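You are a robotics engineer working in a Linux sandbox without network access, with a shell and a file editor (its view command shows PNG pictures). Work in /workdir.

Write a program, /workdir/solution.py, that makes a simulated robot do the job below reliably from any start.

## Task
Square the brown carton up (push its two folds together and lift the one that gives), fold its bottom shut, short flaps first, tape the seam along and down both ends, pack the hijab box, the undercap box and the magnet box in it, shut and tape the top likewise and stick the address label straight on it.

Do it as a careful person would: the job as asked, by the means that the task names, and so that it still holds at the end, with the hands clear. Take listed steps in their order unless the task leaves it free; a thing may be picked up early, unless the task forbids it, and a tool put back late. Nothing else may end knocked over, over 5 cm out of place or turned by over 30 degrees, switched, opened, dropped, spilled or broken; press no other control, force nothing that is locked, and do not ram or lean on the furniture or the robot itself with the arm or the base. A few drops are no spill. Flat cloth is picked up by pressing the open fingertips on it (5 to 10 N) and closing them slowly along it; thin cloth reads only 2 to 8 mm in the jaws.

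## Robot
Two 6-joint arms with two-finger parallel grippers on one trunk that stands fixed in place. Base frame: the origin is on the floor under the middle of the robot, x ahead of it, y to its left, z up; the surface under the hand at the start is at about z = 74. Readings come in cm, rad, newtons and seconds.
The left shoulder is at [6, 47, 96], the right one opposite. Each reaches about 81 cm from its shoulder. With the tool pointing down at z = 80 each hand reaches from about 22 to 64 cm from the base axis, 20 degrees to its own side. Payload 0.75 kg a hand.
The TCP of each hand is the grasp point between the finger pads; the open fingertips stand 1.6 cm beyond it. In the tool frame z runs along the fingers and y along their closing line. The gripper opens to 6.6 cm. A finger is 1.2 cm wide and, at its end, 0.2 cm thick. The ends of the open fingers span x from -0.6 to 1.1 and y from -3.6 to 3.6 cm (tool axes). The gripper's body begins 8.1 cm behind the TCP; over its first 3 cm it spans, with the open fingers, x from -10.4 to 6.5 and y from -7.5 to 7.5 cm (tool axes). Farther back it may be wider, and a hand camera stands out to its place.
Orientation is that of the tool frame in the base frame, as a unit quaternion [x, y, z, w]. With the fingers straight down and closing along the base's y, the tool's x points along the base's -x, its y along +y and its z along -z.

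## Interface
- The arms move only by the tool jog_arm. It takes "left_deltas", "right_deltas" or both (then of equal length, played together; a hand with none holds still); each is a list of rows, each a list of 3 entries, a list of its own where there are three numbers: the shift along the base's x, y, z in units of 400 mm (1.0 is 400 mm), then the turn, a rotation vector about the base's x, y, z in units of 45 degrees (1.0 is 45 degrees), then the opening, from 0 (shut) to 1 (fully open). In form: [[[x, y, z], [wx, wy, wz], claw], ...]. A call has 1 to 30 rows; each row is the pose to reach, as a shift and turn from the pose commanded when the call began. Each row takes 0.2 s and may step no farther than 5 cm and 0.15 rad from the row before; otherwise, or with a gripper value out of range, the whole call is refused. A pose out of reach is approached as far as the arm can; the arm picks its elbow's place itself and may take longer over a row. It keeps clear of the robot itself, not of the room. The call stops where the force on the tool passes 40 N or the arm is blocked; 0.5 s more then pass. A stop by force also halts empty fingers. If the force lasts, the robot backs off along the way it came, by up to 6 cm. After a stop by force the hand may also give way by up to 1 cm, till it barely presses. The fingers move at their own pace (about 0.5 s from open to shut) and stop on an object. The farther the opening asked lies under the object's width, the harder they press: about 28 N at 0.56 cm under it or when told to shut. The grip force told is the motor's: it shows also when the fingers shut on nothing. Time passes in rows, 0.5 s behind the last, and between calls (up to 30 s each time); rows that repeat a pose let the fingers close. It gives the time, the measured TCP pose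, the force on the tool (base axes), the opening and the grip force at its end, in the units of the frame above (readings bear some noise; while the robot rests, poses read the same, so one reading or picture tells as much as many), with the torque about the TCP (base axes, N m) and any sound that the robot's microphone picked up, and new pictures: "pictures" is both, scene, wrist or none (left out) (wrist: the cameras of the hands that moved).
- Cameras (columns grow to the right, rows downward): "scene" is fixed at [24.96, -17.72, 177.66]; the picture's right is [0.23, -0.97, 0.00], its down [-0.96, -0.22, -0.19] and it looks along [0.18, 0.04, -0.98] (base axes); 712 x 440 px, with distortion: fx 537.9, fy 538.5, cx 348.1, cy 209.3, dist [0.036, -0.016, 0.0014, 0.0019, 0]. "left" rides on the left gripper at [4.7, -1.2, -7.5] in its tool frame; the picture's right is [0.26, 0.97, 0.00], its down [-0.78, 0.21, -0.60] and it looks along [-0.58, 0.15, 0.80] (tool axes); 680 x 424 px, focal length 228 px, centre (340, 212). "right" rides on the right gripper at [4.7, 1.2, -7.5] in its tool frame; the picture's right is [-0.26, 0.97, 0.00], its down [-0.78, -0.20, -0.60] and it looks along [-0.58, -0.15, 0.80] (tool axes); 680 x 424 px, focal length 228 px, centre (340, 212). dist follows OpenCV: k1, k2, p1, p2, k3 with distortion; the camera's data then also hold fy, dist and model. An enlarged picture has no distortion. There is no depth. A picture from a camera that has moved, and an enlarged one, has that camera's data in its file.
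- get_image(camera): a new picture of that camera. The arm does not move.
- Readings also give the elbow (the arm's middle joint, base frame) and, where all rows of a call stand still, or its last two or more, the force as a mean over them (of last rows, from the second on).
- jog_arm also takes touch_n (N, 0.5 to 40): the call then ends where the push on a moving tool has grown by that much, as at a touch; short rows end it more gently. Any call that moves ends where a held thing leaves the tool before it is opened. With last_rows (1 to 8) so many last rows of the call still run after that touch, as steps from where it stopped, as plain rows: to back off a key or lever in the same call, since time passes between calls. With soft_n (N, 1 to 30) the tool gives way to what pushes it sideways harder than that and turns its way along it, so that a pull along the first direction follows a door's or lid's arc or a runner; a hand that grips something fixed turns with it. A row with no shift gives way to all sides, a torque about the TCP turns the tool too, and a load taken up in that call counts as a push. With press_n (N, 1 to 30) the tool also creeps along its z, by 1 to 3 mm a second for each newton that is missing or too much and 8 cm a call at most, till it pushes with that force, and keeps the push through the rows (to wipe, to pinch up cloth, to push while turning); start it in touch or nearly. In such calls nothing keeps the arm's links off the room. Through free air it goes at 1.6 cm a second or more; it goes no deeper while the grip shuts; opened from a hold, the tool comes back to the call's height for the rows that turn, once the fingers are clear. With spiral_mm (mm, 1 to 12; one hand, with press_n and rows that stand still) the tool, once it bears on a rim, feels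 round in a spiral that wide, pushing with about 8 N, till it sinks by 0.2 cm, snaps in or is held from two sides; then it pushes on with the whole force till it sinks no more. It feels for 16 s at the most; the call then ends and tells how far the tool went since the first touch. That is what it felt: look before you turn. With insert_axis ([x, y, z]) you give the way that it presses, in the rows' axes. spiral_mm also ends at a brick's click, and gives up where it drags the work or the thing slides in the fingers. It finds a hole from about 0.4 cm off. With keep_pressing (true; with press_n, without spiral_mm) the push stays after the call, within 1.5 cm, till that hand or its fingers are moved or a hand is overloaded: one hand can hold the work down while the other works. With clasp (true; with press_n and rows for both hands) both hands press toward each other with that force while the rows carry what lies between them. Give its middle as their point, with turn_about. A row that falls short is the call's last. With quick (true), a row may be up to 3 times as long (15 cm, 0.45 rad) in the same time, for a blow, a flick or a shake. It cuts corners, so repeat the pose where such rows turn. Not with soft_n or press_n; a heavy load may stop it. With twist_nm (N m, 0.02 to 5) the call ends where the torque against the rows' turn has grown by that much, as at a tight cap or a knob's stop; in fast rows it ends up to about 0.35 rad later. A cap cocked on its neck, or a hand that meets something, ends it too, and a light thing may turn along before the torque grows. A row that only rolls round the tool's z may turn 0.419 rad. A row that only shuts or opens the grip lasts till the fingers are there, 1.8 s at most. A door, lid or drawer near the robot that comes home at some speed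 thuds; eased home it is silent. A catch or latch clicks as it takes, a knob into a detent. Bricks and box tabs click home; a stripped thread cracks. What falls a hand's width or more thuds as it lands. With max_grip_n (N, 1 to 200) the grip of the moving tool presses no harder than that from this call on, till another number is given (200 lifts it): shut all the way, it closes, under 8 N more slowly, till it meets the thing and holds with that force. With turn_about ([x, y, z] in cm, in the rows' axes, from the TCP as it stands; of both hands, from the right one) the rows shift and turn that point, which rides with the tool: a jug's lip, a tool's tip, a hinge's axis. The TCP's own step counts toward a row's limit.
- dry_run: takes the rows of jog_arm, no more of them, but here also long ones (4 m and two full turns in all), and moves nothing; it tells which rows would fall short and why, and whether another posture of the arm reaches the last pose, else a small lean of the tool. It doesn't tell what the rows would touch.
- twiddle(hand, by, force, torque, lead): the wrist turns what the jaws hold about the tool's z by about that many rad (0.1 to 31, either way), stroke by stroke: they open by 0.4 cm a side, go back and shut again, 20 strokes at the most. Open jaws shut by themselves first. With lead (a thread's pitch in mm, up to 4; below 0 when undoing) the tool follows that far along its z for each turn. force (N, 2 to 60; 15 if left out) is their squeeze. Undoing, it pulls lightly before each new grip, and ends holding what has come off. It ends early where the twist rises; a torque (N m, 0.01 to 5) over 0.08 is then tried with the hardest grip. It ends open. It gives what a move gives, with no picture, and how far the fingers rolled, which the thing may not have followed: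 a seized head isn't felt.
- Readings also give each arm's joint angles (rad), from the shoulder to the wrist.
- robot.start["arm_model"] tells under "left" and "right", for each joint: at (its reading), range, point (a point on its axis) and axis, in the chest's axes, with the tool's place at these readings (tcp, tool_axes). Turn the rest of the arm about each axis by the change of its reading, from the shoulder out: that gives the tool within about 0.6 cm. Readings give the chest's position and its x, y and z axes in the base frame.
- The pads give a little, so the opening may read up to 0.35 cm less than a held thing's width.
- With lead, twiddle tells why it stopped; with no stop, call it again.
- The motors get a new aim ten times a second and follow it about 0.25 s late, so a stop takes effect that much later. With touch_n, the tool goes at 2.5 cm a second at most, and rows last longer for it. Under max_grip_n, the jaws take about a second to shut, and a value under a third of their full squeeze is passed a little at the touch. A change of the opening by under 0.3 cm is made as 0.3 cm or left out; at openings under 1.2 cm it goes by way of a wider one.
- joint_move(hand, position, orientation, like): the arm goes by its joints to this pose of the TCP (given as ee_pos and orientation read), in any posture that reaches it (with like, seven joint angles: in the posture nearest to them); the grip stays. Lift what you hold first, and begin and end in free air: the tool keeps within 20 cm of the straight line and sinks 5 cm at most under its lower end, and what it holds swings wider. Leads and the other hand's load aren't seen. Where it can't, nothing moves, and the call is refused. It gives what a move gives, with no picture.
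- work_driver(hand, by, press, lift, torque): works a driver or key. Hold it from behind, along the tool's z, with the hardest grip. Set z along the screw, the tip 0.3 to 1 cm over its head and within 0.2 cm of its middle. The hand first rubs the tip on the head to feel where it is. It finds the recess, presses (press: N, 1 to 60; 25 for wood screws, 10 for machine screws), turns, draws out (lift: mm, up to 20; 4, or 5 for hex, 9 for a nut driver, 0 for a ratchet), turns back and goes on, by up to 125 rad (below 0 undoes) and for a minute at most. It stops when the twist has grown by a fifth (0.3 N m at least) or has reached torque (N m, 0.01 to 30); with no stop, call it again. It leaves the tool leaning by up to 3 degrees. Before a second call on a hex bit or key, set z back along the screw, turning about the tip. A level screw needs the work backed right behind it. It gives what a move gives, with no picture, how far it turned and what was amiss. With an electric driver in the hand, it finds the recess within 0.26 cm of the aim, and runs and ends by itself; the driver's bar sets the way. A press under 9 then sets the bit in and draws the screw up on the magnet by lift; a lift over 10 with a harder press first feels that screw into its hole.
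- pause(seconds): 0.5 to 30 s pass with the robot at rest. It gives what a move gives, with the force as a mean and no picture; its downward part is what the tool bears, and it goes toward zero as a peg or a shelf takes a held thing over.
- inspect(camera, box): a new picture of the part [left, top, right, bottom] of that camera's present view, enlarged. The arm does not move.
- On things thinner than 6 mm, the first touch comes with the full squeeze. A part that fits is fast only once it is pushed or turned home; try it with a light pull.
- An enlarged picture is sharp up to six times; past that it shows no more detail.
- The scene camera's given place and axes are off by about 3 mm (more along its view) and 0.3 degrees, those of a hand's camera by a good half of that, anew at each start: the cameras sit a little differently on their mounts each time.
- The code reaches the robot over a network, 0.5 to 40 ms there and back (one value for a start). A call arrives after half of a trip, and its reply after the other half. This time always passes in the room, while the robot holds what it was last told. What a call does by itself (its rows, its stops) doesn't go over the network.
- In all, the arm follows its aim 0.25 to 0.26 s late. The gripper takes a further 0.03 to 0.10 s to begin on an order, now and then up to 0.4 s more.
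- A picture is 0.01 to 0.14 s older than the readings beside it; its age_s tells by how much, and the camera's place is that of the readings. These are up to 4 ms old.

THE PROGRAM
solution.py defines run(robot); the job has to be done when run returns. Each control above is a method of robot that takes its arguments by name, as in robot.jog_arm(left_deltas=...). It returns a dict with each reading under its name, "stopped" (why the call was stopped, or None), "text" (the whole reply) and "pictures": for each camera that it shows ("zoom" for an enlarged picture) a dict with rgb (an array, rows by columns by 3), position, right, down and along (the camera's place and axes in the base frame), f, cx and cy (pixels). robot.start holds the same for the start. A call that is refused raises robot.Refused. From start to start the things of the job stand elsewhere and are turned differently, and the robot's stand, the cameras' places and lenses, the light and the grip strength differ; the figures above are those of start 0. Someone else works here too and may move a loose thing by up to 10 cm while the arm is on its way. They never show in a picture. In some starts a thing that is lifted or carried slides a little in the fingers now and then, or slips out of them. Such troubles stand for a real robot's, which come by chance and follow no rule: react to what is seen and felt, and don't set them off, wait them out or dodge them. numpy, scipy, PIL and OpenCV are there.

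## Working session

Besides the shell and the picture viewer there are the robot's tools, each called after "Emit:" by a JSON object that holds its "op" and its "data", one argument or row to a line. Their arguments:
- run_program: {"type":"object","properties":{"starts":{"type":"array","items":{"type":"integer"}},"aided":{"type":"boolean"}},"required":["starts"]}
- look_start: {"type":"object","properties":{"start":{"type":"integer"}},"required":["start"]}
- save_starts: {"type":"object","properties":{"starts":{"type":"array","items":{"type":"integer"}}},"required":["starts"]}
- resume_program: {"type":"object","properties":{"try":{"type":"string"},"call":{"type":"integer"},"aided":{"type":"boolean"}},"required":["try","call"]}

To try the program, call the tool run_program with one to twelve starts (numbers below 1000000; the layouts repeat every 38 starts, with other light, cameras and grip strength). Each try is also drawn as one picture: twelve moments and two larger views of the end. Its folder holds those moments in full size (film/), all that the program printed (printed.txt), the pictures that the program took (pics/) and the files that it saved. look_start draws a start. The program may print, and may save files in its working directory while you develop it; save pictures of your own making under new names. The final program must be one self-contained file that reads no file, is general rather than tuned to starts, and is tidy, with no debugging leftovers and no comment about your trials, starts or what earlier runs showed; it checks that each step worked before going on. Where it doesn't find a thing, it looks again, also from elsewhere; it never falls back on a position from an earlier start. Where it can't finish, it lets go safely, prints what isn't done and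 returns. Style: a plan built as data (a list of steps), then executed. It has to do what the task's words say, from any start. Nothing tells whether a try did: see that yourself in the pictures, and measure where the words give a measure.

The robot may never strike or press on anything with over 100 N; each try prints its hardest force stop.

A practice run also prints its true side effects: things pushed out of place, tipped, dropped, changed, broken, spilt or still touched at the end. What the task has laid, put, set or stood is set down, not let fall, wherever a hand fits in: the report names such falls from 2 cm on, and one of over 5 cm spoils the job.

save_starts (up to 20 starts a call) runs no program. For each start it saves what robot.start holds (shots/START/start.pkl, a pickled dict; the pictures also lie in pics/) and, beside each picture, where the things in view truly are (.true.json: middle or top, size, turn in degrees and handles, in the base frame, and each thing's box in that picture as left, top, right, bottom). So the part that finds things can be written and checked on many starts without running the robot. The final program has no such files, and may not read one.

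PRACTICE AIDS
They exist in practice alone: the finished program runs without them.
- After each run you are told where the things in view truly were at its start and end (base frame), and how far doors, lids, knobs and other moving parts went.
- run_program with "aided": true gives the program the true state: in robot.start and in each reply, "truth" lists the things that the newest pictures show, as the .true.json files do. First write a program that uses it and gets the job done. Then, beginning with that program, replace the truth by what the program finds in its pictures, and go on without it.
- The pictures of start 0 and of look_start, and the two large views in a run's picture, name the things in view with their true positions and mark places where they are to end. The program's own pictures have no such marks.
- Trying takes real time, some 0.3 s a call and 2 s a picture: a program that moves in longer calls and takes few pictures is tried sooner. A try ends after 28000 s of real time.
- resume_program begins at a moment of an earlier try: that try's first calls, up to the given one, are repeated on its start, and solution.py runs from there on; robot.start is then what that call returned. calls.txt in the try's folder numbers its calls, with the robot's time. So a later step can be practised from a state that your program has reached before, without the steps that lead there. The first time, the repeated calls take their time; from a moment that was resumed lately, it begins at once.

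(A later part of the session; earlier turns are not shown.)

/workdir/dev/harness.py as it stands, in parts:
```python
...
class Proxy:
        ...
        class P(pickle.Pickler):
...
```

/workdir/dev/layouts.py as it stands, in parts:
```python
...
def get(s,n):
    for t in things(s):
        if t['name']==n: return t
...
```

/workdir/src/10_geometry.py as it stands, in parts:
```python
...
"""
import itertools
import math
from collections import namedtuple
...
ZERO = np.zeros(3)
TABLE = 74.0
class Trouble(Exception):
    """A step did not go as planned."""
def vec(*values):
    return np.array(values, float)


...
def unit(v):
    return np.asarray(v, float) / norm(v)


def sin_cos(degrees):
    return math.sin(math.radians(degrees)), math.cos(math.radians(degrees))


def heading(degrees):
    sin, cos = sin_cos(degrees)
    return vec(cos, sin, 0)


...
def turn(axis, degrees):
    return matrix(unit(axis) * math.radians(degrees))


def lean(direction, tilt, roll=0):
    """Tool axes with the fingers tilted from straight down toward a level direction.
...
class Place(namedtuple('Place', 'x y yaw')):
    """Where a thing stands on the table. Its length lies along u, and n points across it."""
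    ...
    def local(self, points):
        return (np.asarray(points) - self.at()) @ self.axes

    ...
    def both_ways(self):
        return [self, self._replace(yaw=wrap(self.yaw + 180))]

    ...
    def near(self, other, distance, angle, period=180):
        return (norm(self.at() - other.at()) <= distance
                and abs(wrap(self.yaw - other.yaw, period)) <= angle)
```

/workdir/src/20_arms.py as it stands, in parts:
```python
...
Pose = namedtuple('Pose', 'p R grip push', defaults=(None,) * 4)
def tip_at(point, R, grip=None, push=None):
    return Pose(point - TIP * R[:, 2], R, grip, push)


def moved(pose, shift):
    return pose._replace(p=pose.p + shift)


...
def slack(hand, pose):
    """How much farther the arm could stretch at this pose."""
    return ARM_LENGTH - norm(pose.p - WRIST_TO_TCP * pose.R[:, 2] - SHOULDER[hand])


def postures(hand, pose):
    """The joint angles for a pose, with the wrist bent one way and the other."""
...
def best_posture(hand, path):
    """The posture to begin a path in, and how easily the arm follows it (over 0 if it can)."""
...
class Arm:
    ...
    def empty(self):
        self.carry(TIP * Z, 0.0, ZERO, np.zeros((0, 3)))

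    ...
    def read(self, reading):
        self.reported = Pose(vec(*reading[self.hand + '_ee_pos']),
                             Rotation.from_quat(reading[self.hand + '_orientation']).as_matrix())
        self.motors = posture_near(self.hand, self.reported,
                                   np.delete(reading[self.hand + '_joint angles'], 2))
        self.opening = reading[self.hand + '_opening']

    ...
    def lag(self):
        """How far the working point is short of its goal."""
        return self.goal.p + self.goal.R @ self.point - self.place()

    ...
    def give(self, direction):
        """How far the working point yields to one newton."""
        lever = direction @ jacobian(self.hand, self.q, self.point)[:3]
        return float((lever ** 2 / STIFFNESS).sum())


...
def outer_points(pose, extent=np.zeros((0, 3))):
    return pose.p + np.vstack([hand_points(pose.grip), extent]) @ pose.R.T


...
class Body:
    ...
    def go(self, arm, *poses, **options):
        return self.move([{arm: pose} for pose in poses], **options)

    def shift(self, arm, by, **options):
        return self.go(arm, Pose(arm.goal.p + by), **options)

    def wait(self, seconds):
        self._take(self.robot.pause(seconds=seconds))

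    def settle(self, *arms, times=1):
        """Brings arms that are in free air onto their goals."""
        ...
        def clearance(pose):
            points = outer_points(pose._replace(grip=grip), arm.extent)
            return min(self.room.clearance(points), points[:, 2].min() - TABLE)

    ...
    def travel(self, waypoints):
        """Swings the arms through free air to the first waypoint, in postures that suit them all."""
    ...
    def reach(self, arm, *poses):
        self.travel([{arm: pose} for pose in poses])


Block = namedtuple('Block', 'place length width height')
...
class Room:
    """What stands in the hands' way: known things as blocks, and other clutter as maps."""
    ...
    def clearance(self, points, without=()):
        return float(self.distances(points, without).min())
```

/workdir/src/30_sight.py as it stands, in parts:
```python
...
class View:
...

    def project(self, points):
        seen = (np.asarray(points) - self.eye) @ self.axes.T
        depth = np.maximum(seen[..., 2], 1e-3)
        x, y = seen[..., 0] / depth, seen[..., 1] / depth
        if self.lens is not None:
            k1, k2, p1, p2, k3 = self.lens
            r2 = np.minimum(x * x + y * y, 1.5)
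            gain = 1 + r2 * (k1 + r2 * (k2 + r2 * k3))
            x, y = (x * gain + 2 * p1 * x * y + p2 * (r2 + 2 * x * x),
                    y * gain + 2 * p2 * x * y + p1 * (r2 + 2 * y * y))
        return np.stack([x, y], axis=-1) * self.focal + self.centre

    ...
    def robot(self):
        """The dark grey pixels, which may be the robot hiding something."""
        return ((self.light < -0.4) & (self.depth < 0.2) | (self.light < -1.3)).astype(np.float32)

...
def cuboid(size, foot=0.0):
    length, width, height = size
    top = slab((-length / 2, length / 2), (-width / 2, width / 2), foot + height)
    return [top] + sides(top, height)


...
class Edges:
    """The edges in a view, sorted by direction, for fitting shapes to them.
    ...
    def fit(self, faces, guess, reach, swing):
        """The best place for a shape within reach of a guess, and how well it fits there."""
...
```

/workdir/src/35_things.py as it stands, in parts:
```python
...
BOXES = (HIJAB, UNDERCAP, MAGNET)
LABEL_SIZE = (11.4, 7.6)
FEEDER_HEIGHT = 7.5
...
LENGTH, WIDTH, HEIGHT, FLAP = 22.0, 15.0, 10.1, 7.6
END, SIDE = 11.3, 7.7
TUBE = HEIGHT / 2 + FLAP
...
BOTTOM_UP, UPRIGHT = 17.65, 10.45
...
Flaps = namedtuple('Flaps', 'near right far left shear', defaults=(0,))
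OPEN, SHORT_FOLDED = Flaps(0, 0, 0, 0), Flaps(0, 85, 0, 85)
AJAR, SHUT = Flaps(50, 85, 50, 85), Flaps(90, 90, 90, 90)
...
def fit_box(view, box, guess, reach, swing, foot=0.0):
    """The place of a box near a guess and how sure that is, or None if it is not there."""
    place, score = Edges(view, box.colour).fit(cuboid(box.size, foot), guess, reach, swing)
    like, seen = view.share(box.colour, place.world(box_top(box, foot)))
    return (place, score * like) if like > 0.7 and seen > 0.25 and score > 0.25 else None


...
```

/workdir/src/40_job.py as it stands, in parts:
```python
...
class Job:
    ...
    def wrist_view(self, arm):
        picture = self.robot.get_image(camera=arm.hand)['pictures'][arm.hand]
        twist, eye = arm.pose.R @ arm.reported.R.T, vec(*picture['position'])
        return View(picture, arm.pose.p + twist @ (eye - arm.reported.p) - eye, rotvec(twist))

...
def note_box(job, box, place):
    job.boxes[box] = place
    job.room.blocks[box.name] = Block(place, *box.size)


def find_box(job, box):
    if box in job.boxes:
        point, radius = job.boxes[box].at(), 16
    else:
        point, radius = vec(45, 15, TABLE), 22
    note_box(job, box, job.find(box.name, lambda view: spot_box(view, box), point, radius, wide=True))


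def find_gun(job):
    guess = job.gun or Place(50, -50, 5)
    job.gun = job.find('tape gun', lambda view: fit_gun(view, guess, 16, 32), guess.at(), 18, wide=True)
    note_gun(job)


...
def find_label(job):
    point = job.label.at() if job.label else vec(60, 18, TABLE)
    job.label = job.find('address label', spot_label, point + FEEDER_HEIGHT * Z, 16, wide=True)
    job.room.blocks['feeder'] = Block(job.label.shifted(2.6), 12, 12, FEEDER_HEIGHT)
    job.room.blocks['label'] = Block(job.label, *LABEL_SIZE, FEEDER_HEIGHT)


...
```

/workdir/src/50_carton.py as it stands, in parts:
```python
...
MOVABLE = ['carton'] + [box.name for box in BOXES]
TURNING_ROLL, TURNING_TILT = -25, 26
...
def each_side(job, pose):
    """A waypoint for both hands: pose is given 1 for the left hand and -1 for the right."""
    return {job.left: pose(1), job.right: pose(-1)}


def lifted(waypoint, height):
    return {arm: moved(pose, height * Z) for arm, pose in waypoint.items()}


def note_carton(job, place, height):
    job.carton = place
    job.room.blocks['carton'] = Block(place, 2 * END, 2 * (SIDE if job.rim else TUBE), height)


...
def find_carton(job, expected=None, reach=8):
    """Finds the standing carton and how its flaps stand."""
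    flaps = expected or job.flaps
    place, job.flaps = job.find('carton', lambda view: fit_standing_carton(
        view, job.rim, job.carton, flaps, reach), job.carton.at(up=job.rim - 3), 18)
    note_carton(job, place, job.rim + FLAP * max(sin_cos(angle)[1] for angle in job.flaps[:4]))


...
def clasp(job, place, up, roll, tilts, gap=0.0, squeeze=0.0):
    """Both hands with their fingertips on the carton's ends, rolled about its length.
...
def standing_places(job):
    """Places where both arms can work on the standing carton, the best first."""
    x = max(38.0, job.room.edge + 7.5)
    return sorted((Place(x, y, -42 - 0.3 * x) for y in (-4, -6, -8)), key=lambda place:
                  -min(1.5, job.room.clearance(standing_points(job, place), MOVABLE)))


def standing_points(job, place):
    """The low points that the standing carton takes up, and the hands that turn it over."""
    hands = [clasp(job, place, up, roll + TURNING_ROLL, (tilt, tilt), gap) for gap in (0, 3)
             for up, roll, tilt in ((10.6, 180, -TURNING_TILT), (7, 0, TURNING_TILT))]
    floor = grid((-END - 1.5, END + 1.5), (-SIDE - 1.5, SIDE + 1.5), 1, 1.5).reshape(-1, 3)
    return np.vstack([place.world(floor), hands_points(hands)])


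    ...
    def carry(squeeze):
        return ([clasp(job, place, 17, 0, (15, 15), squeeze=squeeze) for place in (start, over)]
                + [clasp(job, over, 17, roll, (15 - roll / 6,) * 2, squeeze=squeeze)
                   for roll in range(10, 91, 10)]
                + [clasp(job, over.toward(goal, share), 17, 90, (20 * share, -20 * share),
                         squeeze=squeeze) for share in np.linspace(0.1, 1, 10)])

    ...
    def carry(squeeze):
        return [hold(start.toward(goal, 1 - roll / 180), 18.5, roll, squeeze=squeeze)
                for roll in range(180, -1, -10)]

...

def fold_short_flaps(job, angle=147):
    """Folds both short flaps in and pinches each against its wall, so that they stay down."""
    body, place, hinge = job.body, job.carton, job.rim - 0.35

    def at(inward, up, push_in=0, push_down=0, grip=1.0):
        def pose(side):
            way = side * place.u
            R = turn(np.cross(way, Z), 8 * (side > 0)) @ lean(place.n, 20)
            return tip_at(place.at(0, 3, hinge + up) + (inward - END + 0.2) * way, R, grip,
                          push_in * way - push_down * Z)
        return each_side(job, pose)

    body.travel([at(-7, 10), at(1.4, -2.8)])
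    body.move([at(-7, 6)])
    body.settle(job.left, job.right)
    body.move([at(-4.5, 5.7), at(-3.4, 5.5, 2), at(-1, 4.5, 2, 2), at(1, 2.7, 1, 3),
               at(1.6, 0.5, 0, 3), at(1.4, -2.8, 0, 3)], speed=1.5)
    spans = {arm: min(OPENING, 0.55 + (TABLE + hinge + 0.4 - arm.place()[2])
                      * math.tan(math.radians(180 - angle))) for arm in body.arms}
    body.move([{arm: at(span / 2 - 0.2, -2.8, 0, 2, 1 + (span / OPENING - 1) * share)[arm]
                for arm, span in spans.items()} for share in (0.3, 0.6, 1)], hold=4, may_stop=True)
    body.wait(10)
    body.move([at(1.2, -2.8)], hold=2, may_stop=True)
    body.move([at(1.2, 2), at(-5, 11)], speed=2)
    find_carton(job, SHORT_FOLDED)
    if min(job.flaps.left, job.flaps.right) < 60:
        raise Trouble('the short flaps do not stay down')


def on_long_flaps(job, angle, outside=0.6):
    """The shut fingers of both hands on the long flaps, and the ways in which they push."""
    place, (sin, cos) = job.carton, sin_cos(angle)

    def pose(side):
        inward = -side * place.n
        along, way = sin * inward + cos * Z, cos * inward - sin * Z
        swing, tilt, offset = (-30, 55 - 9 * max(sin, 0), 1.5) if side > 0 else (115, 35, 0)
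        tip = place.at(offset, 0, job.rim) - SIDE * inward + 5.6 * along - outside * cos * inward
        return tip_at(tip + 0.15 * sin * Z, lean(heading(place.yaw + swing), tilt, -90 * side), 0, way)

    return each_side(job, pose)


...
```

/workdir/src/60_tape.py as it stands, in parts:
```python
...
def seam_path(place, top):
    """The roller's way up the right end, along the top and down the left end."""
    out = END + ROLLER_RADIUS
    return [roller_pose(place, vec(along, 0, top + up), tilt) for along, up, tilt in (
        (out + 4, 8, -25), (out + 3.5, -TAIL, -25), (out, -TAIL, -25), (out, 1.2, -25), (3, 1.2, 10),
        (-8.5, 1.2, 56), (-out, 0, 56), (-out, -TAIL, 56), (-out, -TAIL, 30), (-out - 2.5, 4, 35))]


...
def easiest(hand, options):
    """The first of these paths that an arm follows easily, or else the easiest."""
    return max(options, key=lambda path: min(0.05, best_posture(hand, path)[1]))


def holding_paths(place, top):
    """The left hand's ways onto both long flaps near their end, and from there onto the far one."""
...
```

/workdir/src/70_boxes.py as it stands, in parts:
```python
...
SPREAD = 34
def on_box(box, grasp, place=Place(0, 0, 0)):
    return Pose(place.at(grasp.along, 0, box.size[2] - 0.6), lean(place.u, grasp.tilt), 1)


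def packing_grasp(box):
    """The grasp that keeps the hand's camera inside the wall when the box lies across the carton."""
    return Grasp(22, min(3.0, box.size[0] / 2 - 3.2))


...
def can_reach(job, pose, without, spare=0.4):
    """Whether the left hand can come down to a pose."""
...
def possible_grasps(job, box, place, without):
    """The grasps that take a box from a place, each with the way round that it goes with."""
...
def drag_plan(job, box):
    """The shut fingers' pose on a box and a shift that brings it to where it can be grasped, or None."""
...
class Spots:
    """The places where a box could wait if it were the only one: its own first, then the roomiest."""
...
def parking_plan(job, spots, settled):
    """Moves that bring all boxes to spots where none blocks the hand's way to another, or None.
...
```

View /workdir/v/a.png

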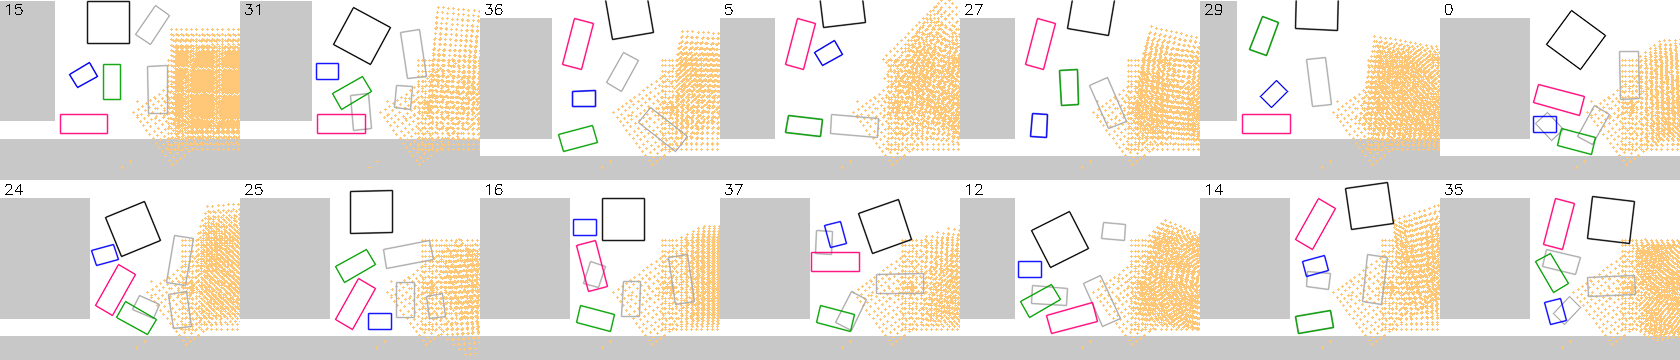

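```bash
cd /workdir; git init -q . 2>/dev/null; printf 'runs\nshots\nv\npics\nstart0\n' > .gitignore; mv src/70_boxes.py src/70_parking.py
cat > src/75_boxes.py <<'E'
# --------------------------------------------------------------------------------------------
# Moving and packing the boxes
# --------------------------------------------------------------------------------------------

BOX_WEIGHT, BOX_GRIP = 1.0, 20
FLOOR = 0.35


def holds_box(job, box):
    return abs(job.left.opening - box.size[1] + 0.1) < 0.45


def look_closely(job, box, place):
    """The box's place as the left hand's camera sees it, if it is still about there."""
    seen = fit_box(job.wrist_view(job.left), box, place, 2, 8)
    return seen[0] if seen and seen[0].near(place, 1.6, 8) else None


def take_box(job, box, grasp, place):
    """Picks a box up. Gives the TCP's pose in the box's axes."""
    body, arm, pose = job.body, job.left, on_box(box, grasp, place)
    body.reach(arm, moved(pose, 7 * Z), pose)
    body.shift(arm, -2.5 * Z)
    body.settle(arm)
    place = look_closely(job, box, place)
    if not place:
        body.shift(arm, 5 * Z)
        raise Trouble(f'the {box.name} is no longer where it was')
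    pose = on_box(box, grasp, place)
    body.go(arm, moved(pose, 3 * Z), speed=1)
    body.settle(arm)
    body.go(arm, pose, speed=1)
    if arm.lag()[2] < -0.9:
        body.shift(arm, 7 * Z)
        raise Trouble(f'the fingers do not get round the {box.name}')
    body.go(arm, Pose(grip=0), hold=7, max_grip_n=BOX_GRIP)
    hold = Pose(place.local(arm.pose.p) * (1, 0, 1), on_box(box, grasp).R)
    corners = np.vstack(cuboid(box.size)[1:])
    arm.carry(-hold.p @ hold.R, BOX_WEIGHT, (box.size[2] / 2 * Z - hold.p) @ hold.R, (corners - hold.p) @ hold.R)
    del job.room.blocks[box.name]
    body.shift(arm, 7 * Z, speed=1.2, may_stop=True)
    if not holds_box(job, box):
        raise Trouble(f'the {box.name} does not come up')
    return hold


def hold_now(job, box, hold):
    """The TCP's pose in the axes of the held box, which may have slid between the fingers."""
    if not holds_box(job, box):
        raise Trouble(f'the {box.name} has slipped out of the fingers')
    (length, width, height), pose = box.size, job.left.pose
    axes, sideways = pose.R @ hold.R.T, turn(X, -90)
    view = job.wrist_view(job.left).seen_from(pose.p + axes @ (height / 2 * Z - hold.p), axes @ sideways.T)
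    slid, score = Edges(view, box.colour).fit(cuboid((length, height, width), -width / 2), Place(0, 0, 0), 1.5, 12)
    if score < 0.3:
        return hold
    back = sideways @ slid.axes.T @ sideways.T
    return Pose(back @ (hold.p - vec(slid.x, 0, height / 2 + slid.y)) + height / 2 * Z, back @ hold.R)


def holding_at(hold, base, axes):
    """The pose that gives the held box these axes, with the middle of its base at a point."""
    return Pose(base + axes @ hold.p, axes @ hold.R)


def let_go(job):
    job.left.empty()
    job.body.go(job.left, job.left.pose, Pose(grip=1), hold=4)


def move_box(job, box, grasp, start, goal):
    body, arm = job.body, job.left
    hold = take_box(job, box, grasp, start)
    pose = holding_at(hold, goal.at(), goal.axes)
    body.reach(arm, moved(pose, 7 * Z), pose)
    pose = holding_at(hold_now(job, box, hold), goal.at(), goal.axes)
    body.go(arm, moved(pose, 5 * Z))
    body.settle(arm)
    body.go(arm, moved(pose, -0.5 * Z), speed=1)
    let_go(job)
    note_box(job, box, goal)
    body.shift(arm, 8 * Z, speed=2)


def drag_box(job, box, pose, shift):
    body, arm = job.body, job.left
    body.reach(arm, moved(pose, 6 * Z), pose, moved(pose, shift))
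    body.go(arm, moved(pose, 3 * Z))
    body.settle(arm)
    if look_closely(job, box, job.boxes[box]):
        body.go(arm, pose, pose._replace(push=-5 * Z), speed=1)
        body.go(arm, moved(pose, shift)._replace(push=-5 * Z + 2 * unit(shift)), speed=0.8)
    body.go(arm, Pose(push=ZERO), Pose(arm.goal.p + 7 * Z), speed=2)


def make_room(job):
    """Brings the boxes out of the way of the work on the carton, and within reach to be packed."""
    for _ in range(7):
        find_boxes(job)
        stuck = [box for box, place in job.boxes.items()
                 if not any(possible_grasps(job, box, place, MOVABLE[1:]))]
        drags = [(box, *drag) for box in stuck for drag in [drag_plan(job, box)] if drag]
        if drags:
            drag_box(job, *drags[0])
            continue
        moves = choose_parking(job, [box for box in job.boxes if box not in stuck])
        for move in moves:
            move_box(job, *move)
        if not stuck:
            return
        if not moves:
            break
    raise Trouble('a box is out of reach')


def choose_parking(job, boxes):
    for job.standing in [job.carton] if job.rim else standing_places(job):
        moves = parking_plan(job, {box: Spots(job, box) for box in boxes}, {})
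        if moves is not None:
            return moves
    raise Trouble('there is no room for the boxes beside the carton')


def packing_path(job, box, hold, level):
    """The held box's way down into the middle of the carton, where it lies across it.

    The hand leans as far as it must to reach, so that the box lands on its near lower edge.
    """
    place, half = job.carton, box.size[1] / 2

    def pose(way, up):
        for angle in range(0, 41):
            axes = turn(-place.n, angle) @ way.axes
            edge = place.at(-half + 0.22 * min(max(angle - 17, 0), up * 3), 0, level + up)
            leaning = holding_at(hold, edge + half * turn(-place.n, angle) @ place.u, axes)
            if slack('left', leaning) > 3.8:
                break
        return leaning

    ways = place._replace(yaw=place.yaw - 90).both_ways()
    return easiest('left', [[pose(way, up) for up in np.linspace(20 - level, 0, 9)] for way in ways])


def pack(job, box):
    """Lays a box across the middle of the carton, on the boxes that are in it."""
    body, arm, grasp = job.body, job.left, packing_grasp(box)
    level = FLOOR + sum(other.size[2] for other in BOXES if other not in job.boxes)
    find_carton(job)
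    for _ in range(2):
        find_box(job, box)
        ways = [way for way in job.boxes[box].both_ways()
                if can_reach(job, on_box(box, grasp, way), [box.name], 0.1)]
        if ways:
            break
        make_room(job)
    else:
        raise Trouble(f'the hand cannot take the {box.name} to pack it')
    hold = take_box(job, box, grasp, ways[0])
    body.reach(arm, *packing_path(job, box, hold, level))
    path = packing_path(job, box, hold_now(job, box, hold), level)
    body.go(arm, *path[:3], speed=1.5)
    body.settle(arm, times=2)
    body.go(arm, *path[3:], moved(path[-1], -0.4 * Z), speed=0.8)
    let_go(job)
    del job.boxes[box]
    body.go(arm, *path[-2::-1], speed=1.5)
E
cat > src/80_label.py <<'E'
# --------------------------------------------------------------------------------------------
# The label
# --------------------------------------------------------------------------------------------

LABEL_HOLD = 1.6


def take_label(job):
    """Pinches the label's free end and peels it off its feeder."""
    body, arm = job.body, job.left
    find_label(job)
    label, R = job.label, lean(job.label.u, 68, -90)

    def at(along, up=0.0, grip=None):
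        return tip_at(label.at(along - LABEL_SIZE[0] / 2, 0, FEEDER_HEIGHT + up), R, grip)

    body.reach(arm, at(-4, 7, 0.5), at(LABEL_HOLD))
    body.go(arm, at(-2.5))
    body.settle(arm)
    body.go(arm, at(LABEL_HOLD), speed=1)
    body.settle(arm)
    body.go(arm, Pose(grip=0), hold=5, max_grip_n=200)
    body.go(arm, at(LABEL_HOLD, 1.5), at(LABEL_HOLD - 1, 6.5), at(LABEL_HOLD - 8, 13.5), speed=1)
E
python - <<'E'
s=open('src/30_sight.py').read()
s=s.replace('''    def project(self, points):''','''    def seen_from(self, origin, axes):
        """The same view in other axes, which have that origin on the table under the robot."""
        view = copy.copy(self)
        view.eye, view.axes = (self.eye - origin) @ axes + TABLE * Z, self.axes @ axes
        return view

    def project(self, points):''')
open('src/30_sight.py','w').write(s)
s=open('src/10_geometry.py').read()
s=s.replace("import itertools\n","import copy\nimport itertools\n")
open('src/10_geometry.py','w').write(s)
s=open('src/40_job.py').read()
s=s.replace('''def find_gun(job):''','''def find_boxes(job):
    for box in job.boxes:
        find_box(job, box)


def find_gun(job):''')
open('src/40_job.py','w').write(s)
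s=open('src/50_carton.py').read()
s=s.replace('''    x = max(38.0, job.room.edge + 7.5)
    return sorted((Place(x, y, -42 - 0.3 * x) for y in (-4, -6, -8)), key=lambda place:
                  -min(1.5, job.room.clearance(standing_points(job, place), MOVABLE)))''','''    spots = [(max(x, job.room.edge + 7), y) for x, y in ((38, -4), (37, -6), (36, -8))]
    return sorted((Place(x, y, -42 - 0.3 * x) for x, y in spots), key=lambda place:
                  -min(1.5, job.room.clearance(standing_points(job, place), MOVABLE)))''')
s=s.replace("    job.room.blocks['carton'] = Block(place, 2 * END, 2 * (SIDE if job.rim else TUBE), height)","""    half = SIDE - FLAP * sin_cos(min(job.flaps.near, job.flaps.far, 0))[0] if job.rim else TUBE
    job.room.blocks['carton'] = Block(place, 2 * END, 2 * half, height)""")
s=s.replace("def fold_short_flaps(job, angle=147):","def fold_short_flaps(job, angle=152):")
s=s.replace('''            R = turn(np.cross(way, Z), 8 * (side > 0)) @ lean(place.n, 20)
            return tip_at(place.at(0, 3, hinge + up) + (inward - END + 0.2) * way, R, grip,
                          push_in * way - push_down * Z)''','''            return tip_at(place.at(0, 3, hinge + up) + (inward - END + 0.2) * way, lean(place.n, 20),
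                          grip, push_in * way - push_down * Z)''')
a=s.index('def on_long_flaps')
s=s[:a]+'''def on_long_flaps(job, angle, sense, gap=0.0):
    """The shut fingers of both hands at the long flaps, and the ways in which they push.

    sense is 1 to fold the flaps in and -1 to spread them.
    """
    place, (sin, cos) = job.carton, sin_cos(angle)

    def pose(side):
        inward = -side * place.n
        along, way = sin * inward + cos * Z, sense * (cos * inward - sin * Z)
        swing, tilt, offset = (-30, 55 - 9 * max(sin, 0), 1.5) if side > 0 else (115, 35, 0)
        tip = place.at(offset, 0, job.rim) - SIDE * inward + 5.6 * along - (gap + 0.15 + 0.45 * cos) * way
        return tip_at(tip, lean(heading(place.yaw + swing), tilt, -90 * side), 0, way)

    return each_side(job, pose)


def pushing(waypoint, forces):
    return {arm: pose._replace(push=forces.get(arm, 0) * pose.push) for arm, pose in waypoint.items()}


def bend_long_flaps(job, first, last, rest):
    """Turns both long flaps at once, pushing as hard as it takes to keep up with them.

    The hands leave them at the angle rest. Tells whether the flaps gave way.
    """
    body, sense = job.body, np.sign(last - first)

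    def beside(angle, gap=0.0):
        return pushing(on_long_flaps(job, angle, sense, gap), {})

    body.travel([lifted(beside(first, 3.5), 6), beside(first, 3.5), beside(first), beside(last)])
    body.move([beside(first, 3.5)])
    body.settle(job.left, job.right)
    body.move([beside(first, 0.3)], speed=1.5)
    forces = dict.fromkeys(body.arms, 4.5)
    for angle in np.linspace(first + 12 * sense, last, math.ceil(abs(last - first) / 14)):
        waypoint = on_long_flaps(job, angle, sense)
        for _ in range(3):
            free = body.move([pushing(waypoint, forces)], speed=1.5, may_stop=True)
            lags = {arm: (pose.p - arm.pose.p) @ pose.push for arm, pose in waypoint.items()}
            for arm, pose in waypoint.items():
                more = np.clip(0.7 * lags[arm] / arm.give(pose.push), -2.5, 2.5)
                forces[arm] = float(np.clip(forces[arm] + more, 0, 10))
            if max(lags.values()) < 0.7 or not free:
                break
        if sum(lags.values()) > 3 or not free:
            body.move([beside(first, 3.5), lifted(beside(first, 3.5), 6)], speed=1.5)
            return False
    body.wait(10)
    body.move([beside(angle) for angle in np.linspace(last, rest, 7)] + [lifted(beside(rest, 1), 6)],
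              speed=1.5)
    return True


def fold_long_flaps(job):
    folded = bend_long_flaps(job, min(job.flaps.near, job.flaps.far, 0), 90, 20)
    find_carton(job, AJAR if folded else None)
    if not folded or min(job.flaps.near, job.flaps.far) < 30:
        raise Trouble('the long flaps do not fold down')


def spread_long_flaps(job):
    """Bends the long flaps outward, so that the hand that packs fits between them."""
    bend_long_flaps(job, 0, -76, -10)
    find_carton(job, Flaps(-SPREAD, 0, -SPREAD, 0))
    if max(job.flaps.near, job.flaps.far) > -20:
        raise Trouble('the long flaps do not stay spread')
'''
open('src/50_carton.py','w').write(s)
E
cat > dev/t25.py <<'E'
from load import *
class J: left='left'; right='right'; room=Room(); flaps=OPEN
def ease(ws): return {h:best_posture(h,[w[h] for w in ws])[1] for h in ws[0]}
def crease(j,P):
    at=lambda inward,up: each_side(j,lambda side: tip_at(P.at(0,3,j.rim-.35+up)+(inward-END+.2)*side*P.u,lean(P.n,20)))
    return [at(-7,10),at(1.4,-2.8)]
def flip(j,P):
    def hold(up,roll,**o):
        t=TURNING_TILT*sin_cos(roll)[1]; return clasp(j,P._replace(yaw=P.yaw-10*sin_cos(roll)[0]),up,roll+TURNING_ROLL,(t,t),**o)
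    return [hold(27,180,gap=5),hold(10.8,180,gap=2)]+[hold(18.5,r) for r in range(180,-1,-15)]+[hold(6.2,0,gap=3),hold(24,0,gap=5)]
f=lambda d:' '.join(f'{v:5.2f}' for v in d.values())
if __name__=='__main__':
  for P in[Place(x,y,-42-.3*x) for x,y in((38,-4),(37,-6),(36,-8),(37,-8),(42,-4),(42,-6))]:
    j=J(); j.carton=P; o=f'{P.x} {P.y}'
    for j.rim in(BOTTOM_UP,UPRIGHT):
        o+='|cr '+f(ease(crease(j,P)))+' lg '+f(ease([on_long_flaps(j,-36*(j.rim<12),1,3.5)]+[on_long_flaps(j,a,1) for a in(0,45,90)]))+f" gun {best_posture('right',seam_path(P,j.rim+.2))[1]:5.2f} h {best_posture('left',holding_paths(P,j.rim+.2))[1]:5.2f}"
    o+='|sp '+f(ease([on_long_flaps(j,0,-1,3.5),on_long_flaps(j,-76,-1)]))+'|flip '+f(ease(flip(j,P)))+' set '+f(ease([clasp(j,P,13,90,(20,-20),gap=3),clasp(j,P,31,90,(20,-20),gap=5)]))
    print(o)
    for b,lev in zip(BOXES,(.35,4.15,7.55)):
        h=on_box(b,packing_grasp(b)); h=Pose(h.p-TABLE*Z,h.R); path=packing_path(j,b,h,lev)
        L=[P.local(outer_points(p._replace(grip=1))) for p in path]
        print('     ',b.name[0],f"{best_posture('left',path)[1]:.2f}",'lam',[round(math.degrees(math.asin(abs(p.R[2,1])))) for p in path[::2]],'smin',np.round([l[l[:,2]<18.2][:,0].min(initial=0) for l in L],1),'end',round(path[-1].R[:,2]@P.n,1))
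    print('      R spread',postures('right',on_long_flaps(j,-76,-1)['right'])[0])
E
cd dev; python t25.py
```

```text
38 -4|cr  0.44  0.36 lg  0.45  0.30 gun  0.20 h  0.41|cr  0.43  0.49 lg  0.34 -0.01 gun  0.21 h  0.27|sp  0.40 -0.02|flip  0.30  0.18 set  0.27  0.21
      h 0.04 lam [19, 14, 11, 10, 9] smin [ 0.   0.  -5.5 -6.8 -8.1 -9.4 -9.6 -9.7 -9.7] end -0.4
      u 0.03 lam [24, 17, 15, 13, 12] smin [  0.    0.   -4.7  -6.8  -8.3  -9.7  -9.9 -10.  -10.3] end 0.4
      m 0.03 lam [19, 16, 13, 12, 11] smin [ 0.   0.  -4.5 -6.2 -7.6 -7.9 -9.2 -9.4 -9.6] end -0.4
      R spread [1.   0.07 2.31 0.28 0.16 1.23]
37 -6|cr  0.30  0.52 lg  0.44  0.28 gun  0.21 h  0.09|cr  0.38  0.44 lg  0.32 -0.03 gun  0.28 h  0.30|sp  0.36 -0.04|flip  0.30  0.16 set  0.30  0.24
      h 0.03 lam [24, 17, 14, 12, 12] smin [  0.    0.   -5.7  -8.1  -8.5 -10.  -10.  -10.4 -10.4] end -0.4
      u 0.03 lam [33, 26, 20, 17, 16] smin [  0.    0.   -3.9  -6.2  -8.1 -10.  -10.5 -11.1 -11.1] end 0.4
      m 0.04 lam [25, 19, 16, 14, 13] smin [  0.    0.   -4.2  -6.4  -7.8  -8.   -9.5  -9.8 -10. ] end -0.4
      R spread [0.99 0.01 2.39 0.39 0.14 1.1 ]
36 -8|cr  0.16  0.59 lg  0.42  0.26 gun  0.22 h  0.13|cr  0.28  0.39 lg  0.30 -0.04 gun  0.34 h  0.33|sp  0.32 -0.05|flip  0.29  0.11 set  0.33  0.26
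      h 0.03 lam [39, 31, 25, 21, 19] smin [  0.    0.   -4.4  -7.3  -9.5 -10.8 -11.4 -11.4 -11.9] end 0.4
      u 0.03 lam [30, 23, 18, 16, 15] smin [  0.    0.   -4.5  -6.4  -8.4 -10.1 -10.4 -10.5 -10.9] end -0.4
      m 0.03 lam [31, 25, 20, 17, 16] smin [  0.   -1.1  -3.7  -5.7  -7.5  -8.4  -9.8 -10.1 -10.5] end -0.4
      R spread [ 0.97 -0.05  2.47  0.53  0.13  0.95]
37 -8|cr  0.12  0.60 lg  0.45  0.27 gun  0.21 h  0.12|cr  0.24  0.41 lg  0.33 -0.03 gun  0.33 h  0.34|sp  0.35 -0.04|flip  0.28  0.13 set  0.35  0.24
      h 0.03 lam [34, 25, 19, 17, 16] smin [  0.    0.   -5.5  -7.6 -10.  -10.6 -11.5 -11.2 -11.2] end -0.4
      u 0.03 lam [34, 27, 21, 17, 16] smin [  0.    0.   -3.7  -7.2  -8.   -9.9 -10.5 -11.3 -11.1] end -0.4
      m 0.03 lam [35, 29, 24, 20, 18] smin [  0.   -0.2  -3.2  -4.9  -7.3  -7.9  -9.5 -10.1 -10.8] end -0.4
      R spread [ 0.94 -0.03  2.45  0.58  0.14  0.88]
42 -4|cr  0.26  0.09 lg  0.26  0.35 gun  0.18 h  0.06|cr  0.37  0.38 lg  0.30  0.02 gun  0.18 h  0.21|sp  0.30  0.02|flip  0.19  0.07 set  0.34  0.13
      h 0.03 lam [33, 25, 18, 16, 16] smin [  0.    0.   -5.5  -7.8 -10.1 -10.6 -11.2 -11.2 -11.2] end -0.4
      u 0.03 lam [34, 27, 22, 18, 17] smin [  0.    0.   -3.7  -7.2  -7.9  -9.9 -10.5 -11.3 -11.3] end -0.4
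      m 0.03 lam [37, 32, 27, 23, 18] smin [  0.    0.   -3.6  -6.   -6.8  -9.   -9.8 -10.4 -10.8] end 0.4
      R spread [0.91 0.14 2.22 0.43 0.2  1.03]
42 -6|cr  0.10  0.18 lg  0.16  0.34 gun  0.18 h  0.09|cr  0.21  0.47 lg  0.23  0.02 gun  0.25 h  0.08|sp  0.27  0.02|flip  0.21  0.10 set  0.38  0.14
      h 0.01 lam [40, 34, 28, 24, 20] smin [  0.    0.   -4.3  -6.9  -9.9 -10.6 -11.3 -11.4 -12.1] end -0.4
      u -0.02 lam [40, 37, 31, 28, 21] smin [  0.    0.   -3.1  -6.2  -8.6  -9.6 -11.  -11.6 -12.1] end -0.4
      m -0.07 lam [40, 40, 37, 29, 22] smin [  0.    0.   -2.4  -4.7  -7.6  -9.2  -9.8 -11.  -12. ] end -0.4
      R spread [0.87 0.1  2.28 0.57 0.2  0.85]
```

```bash
cd /workdir; ls; wc -l src/*; cat build.py; cat src/10_geometry.py
```

```text
build.py
dev
lg
pics
runs
shots
solution.py
src
start0
v
  118 src/10_geometry.py
  442 src/20_arms.py
  244 src/30_sight.py
  158 src/35_things.py
  282 src/40_job.py
  386 src/50_carton.py
  188 src/60_tape.py
  148 src/70_parking.py
  166 src/75_boxes.py
   23 src/80_label.py
 2155 total
#!/usr/bin/env python3
"""build.py final | dev FILE"""
import sys,glob
src='\n\n'.join(open(f).read().rstrip('\n')+'\n' for f in sorted(glob.glob('/workdir/src/[0-9]*.py')))
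if sys.argv[1]=='dev':
    src+='\n\n'+open('/workdir/dev/harness.py').read()+'\n\n'+open(sys.argv[2]).read()
open('/workdir/solution.py','w').write(src); compile(src,'solution.py','exec'); print(len(src.split('\n')),'lines')
"""Makes up a carton, packs three boxes in it, tapes it shut and labels it.

The job is the list PLAN at the end of this file. Lengths are in cm, forces in newtons, and
angles in degrees except for joint angles. Everything is in the robot's base frame.
"""
import copy
import itertools
import math
from collections import namedtuple
from functools import partial

import cv2
import numpy as np
from scipy import ndimage, spatial
from scipy.spatial.transform import Rotation

# --------------------------------------------------------------------------------------------
# Geometry
# --------------------------------------------------------------------------------------------

X, Y, Z = np.eye(3)
ZERO = np.zeros(3)
TABLE = 74.0


class Trouble(Exception):
    """A step did not go as planned."""


def vec(*values):
    return np.array(values, float)


def norm(v):
    return float(np.linalg.norm(v))


def unit(v):
    return np.asarray(v, float) / norm(v)


def sin_cos(degrees):
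    return math.sin(math.radians(degrees)), math.cos(math.radians(degrees))


def heading(degrees):
    sin, cos = sin_cos(degrees)
    return vec(cos, sin, 0)


def bearing(v):
    return math.degrees(math.atan2(v[1], v[0]))


def wrap(angle, period=360):
    return (angle + period / 2) % period - period / 2


def matrix(rotation_vector):
    return Rotation.from_rotvec(rotation_vector).as_matrix()


def rotvec(R):
    return Rotation.from_matrix(R).as_rotvec()


def turn(axis, degrees):
    return matrix(unit(axis) * math.radians(degrees))


def lean(direction, tilt, roll=0):
    """Tool axes with the fingers tilted from straight down toward a level direction.

    Without roll the fingers close across that direction and the camera hangs below them.
    """
    sin, cos = sin_cos(tilt)
    z, y = sin * direction - cos * Z, np.cross(Z, direction)
    return np.column_stack([np.cross(y, z), y, z]) @ turn(Z, roll)


class Place(namedtuple('Place', 'x y yaw')):
    """Where a thing stands on the table. Its length lies along u, and n points across it."""

    @property
    def u(self):
        return heading(self.yaw)

    @property
    def n(self):
        return heading(self.yaw + 90)

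    @property
    def axes(self):
        return np.column_stack([self.u, self.n, Z])

    def at(self, along=0.0, across=0.0, up=0.0):
        return vec(self.x, self.y, TABLE) + self.axes @ (along, across, up)

    def world(self, points):
        return self.at() + np.asarray(points) @ self.axes.T

    def local(self, points):
        return (np.asarray(points) - self.at()) @ self.axes

    def shifted(self, along=0.0, across=0.0):
        return Place(*self.at(along, across)[:2], self.yaw)

    def both_ways(self):
        return [self, self._replace(yaw=wrap(self.yaw + 180))]

    def toward(self, other, share):
        return Place(*(a + (b - a) * share for a, b in zip(self, other)))

    def near(self, other, distance, angle, period=180):
        return (norm(self.at() - other.at()) <= distance
                and abs(wrap(self.yaw - other.yaw, period)) <= angle)
```

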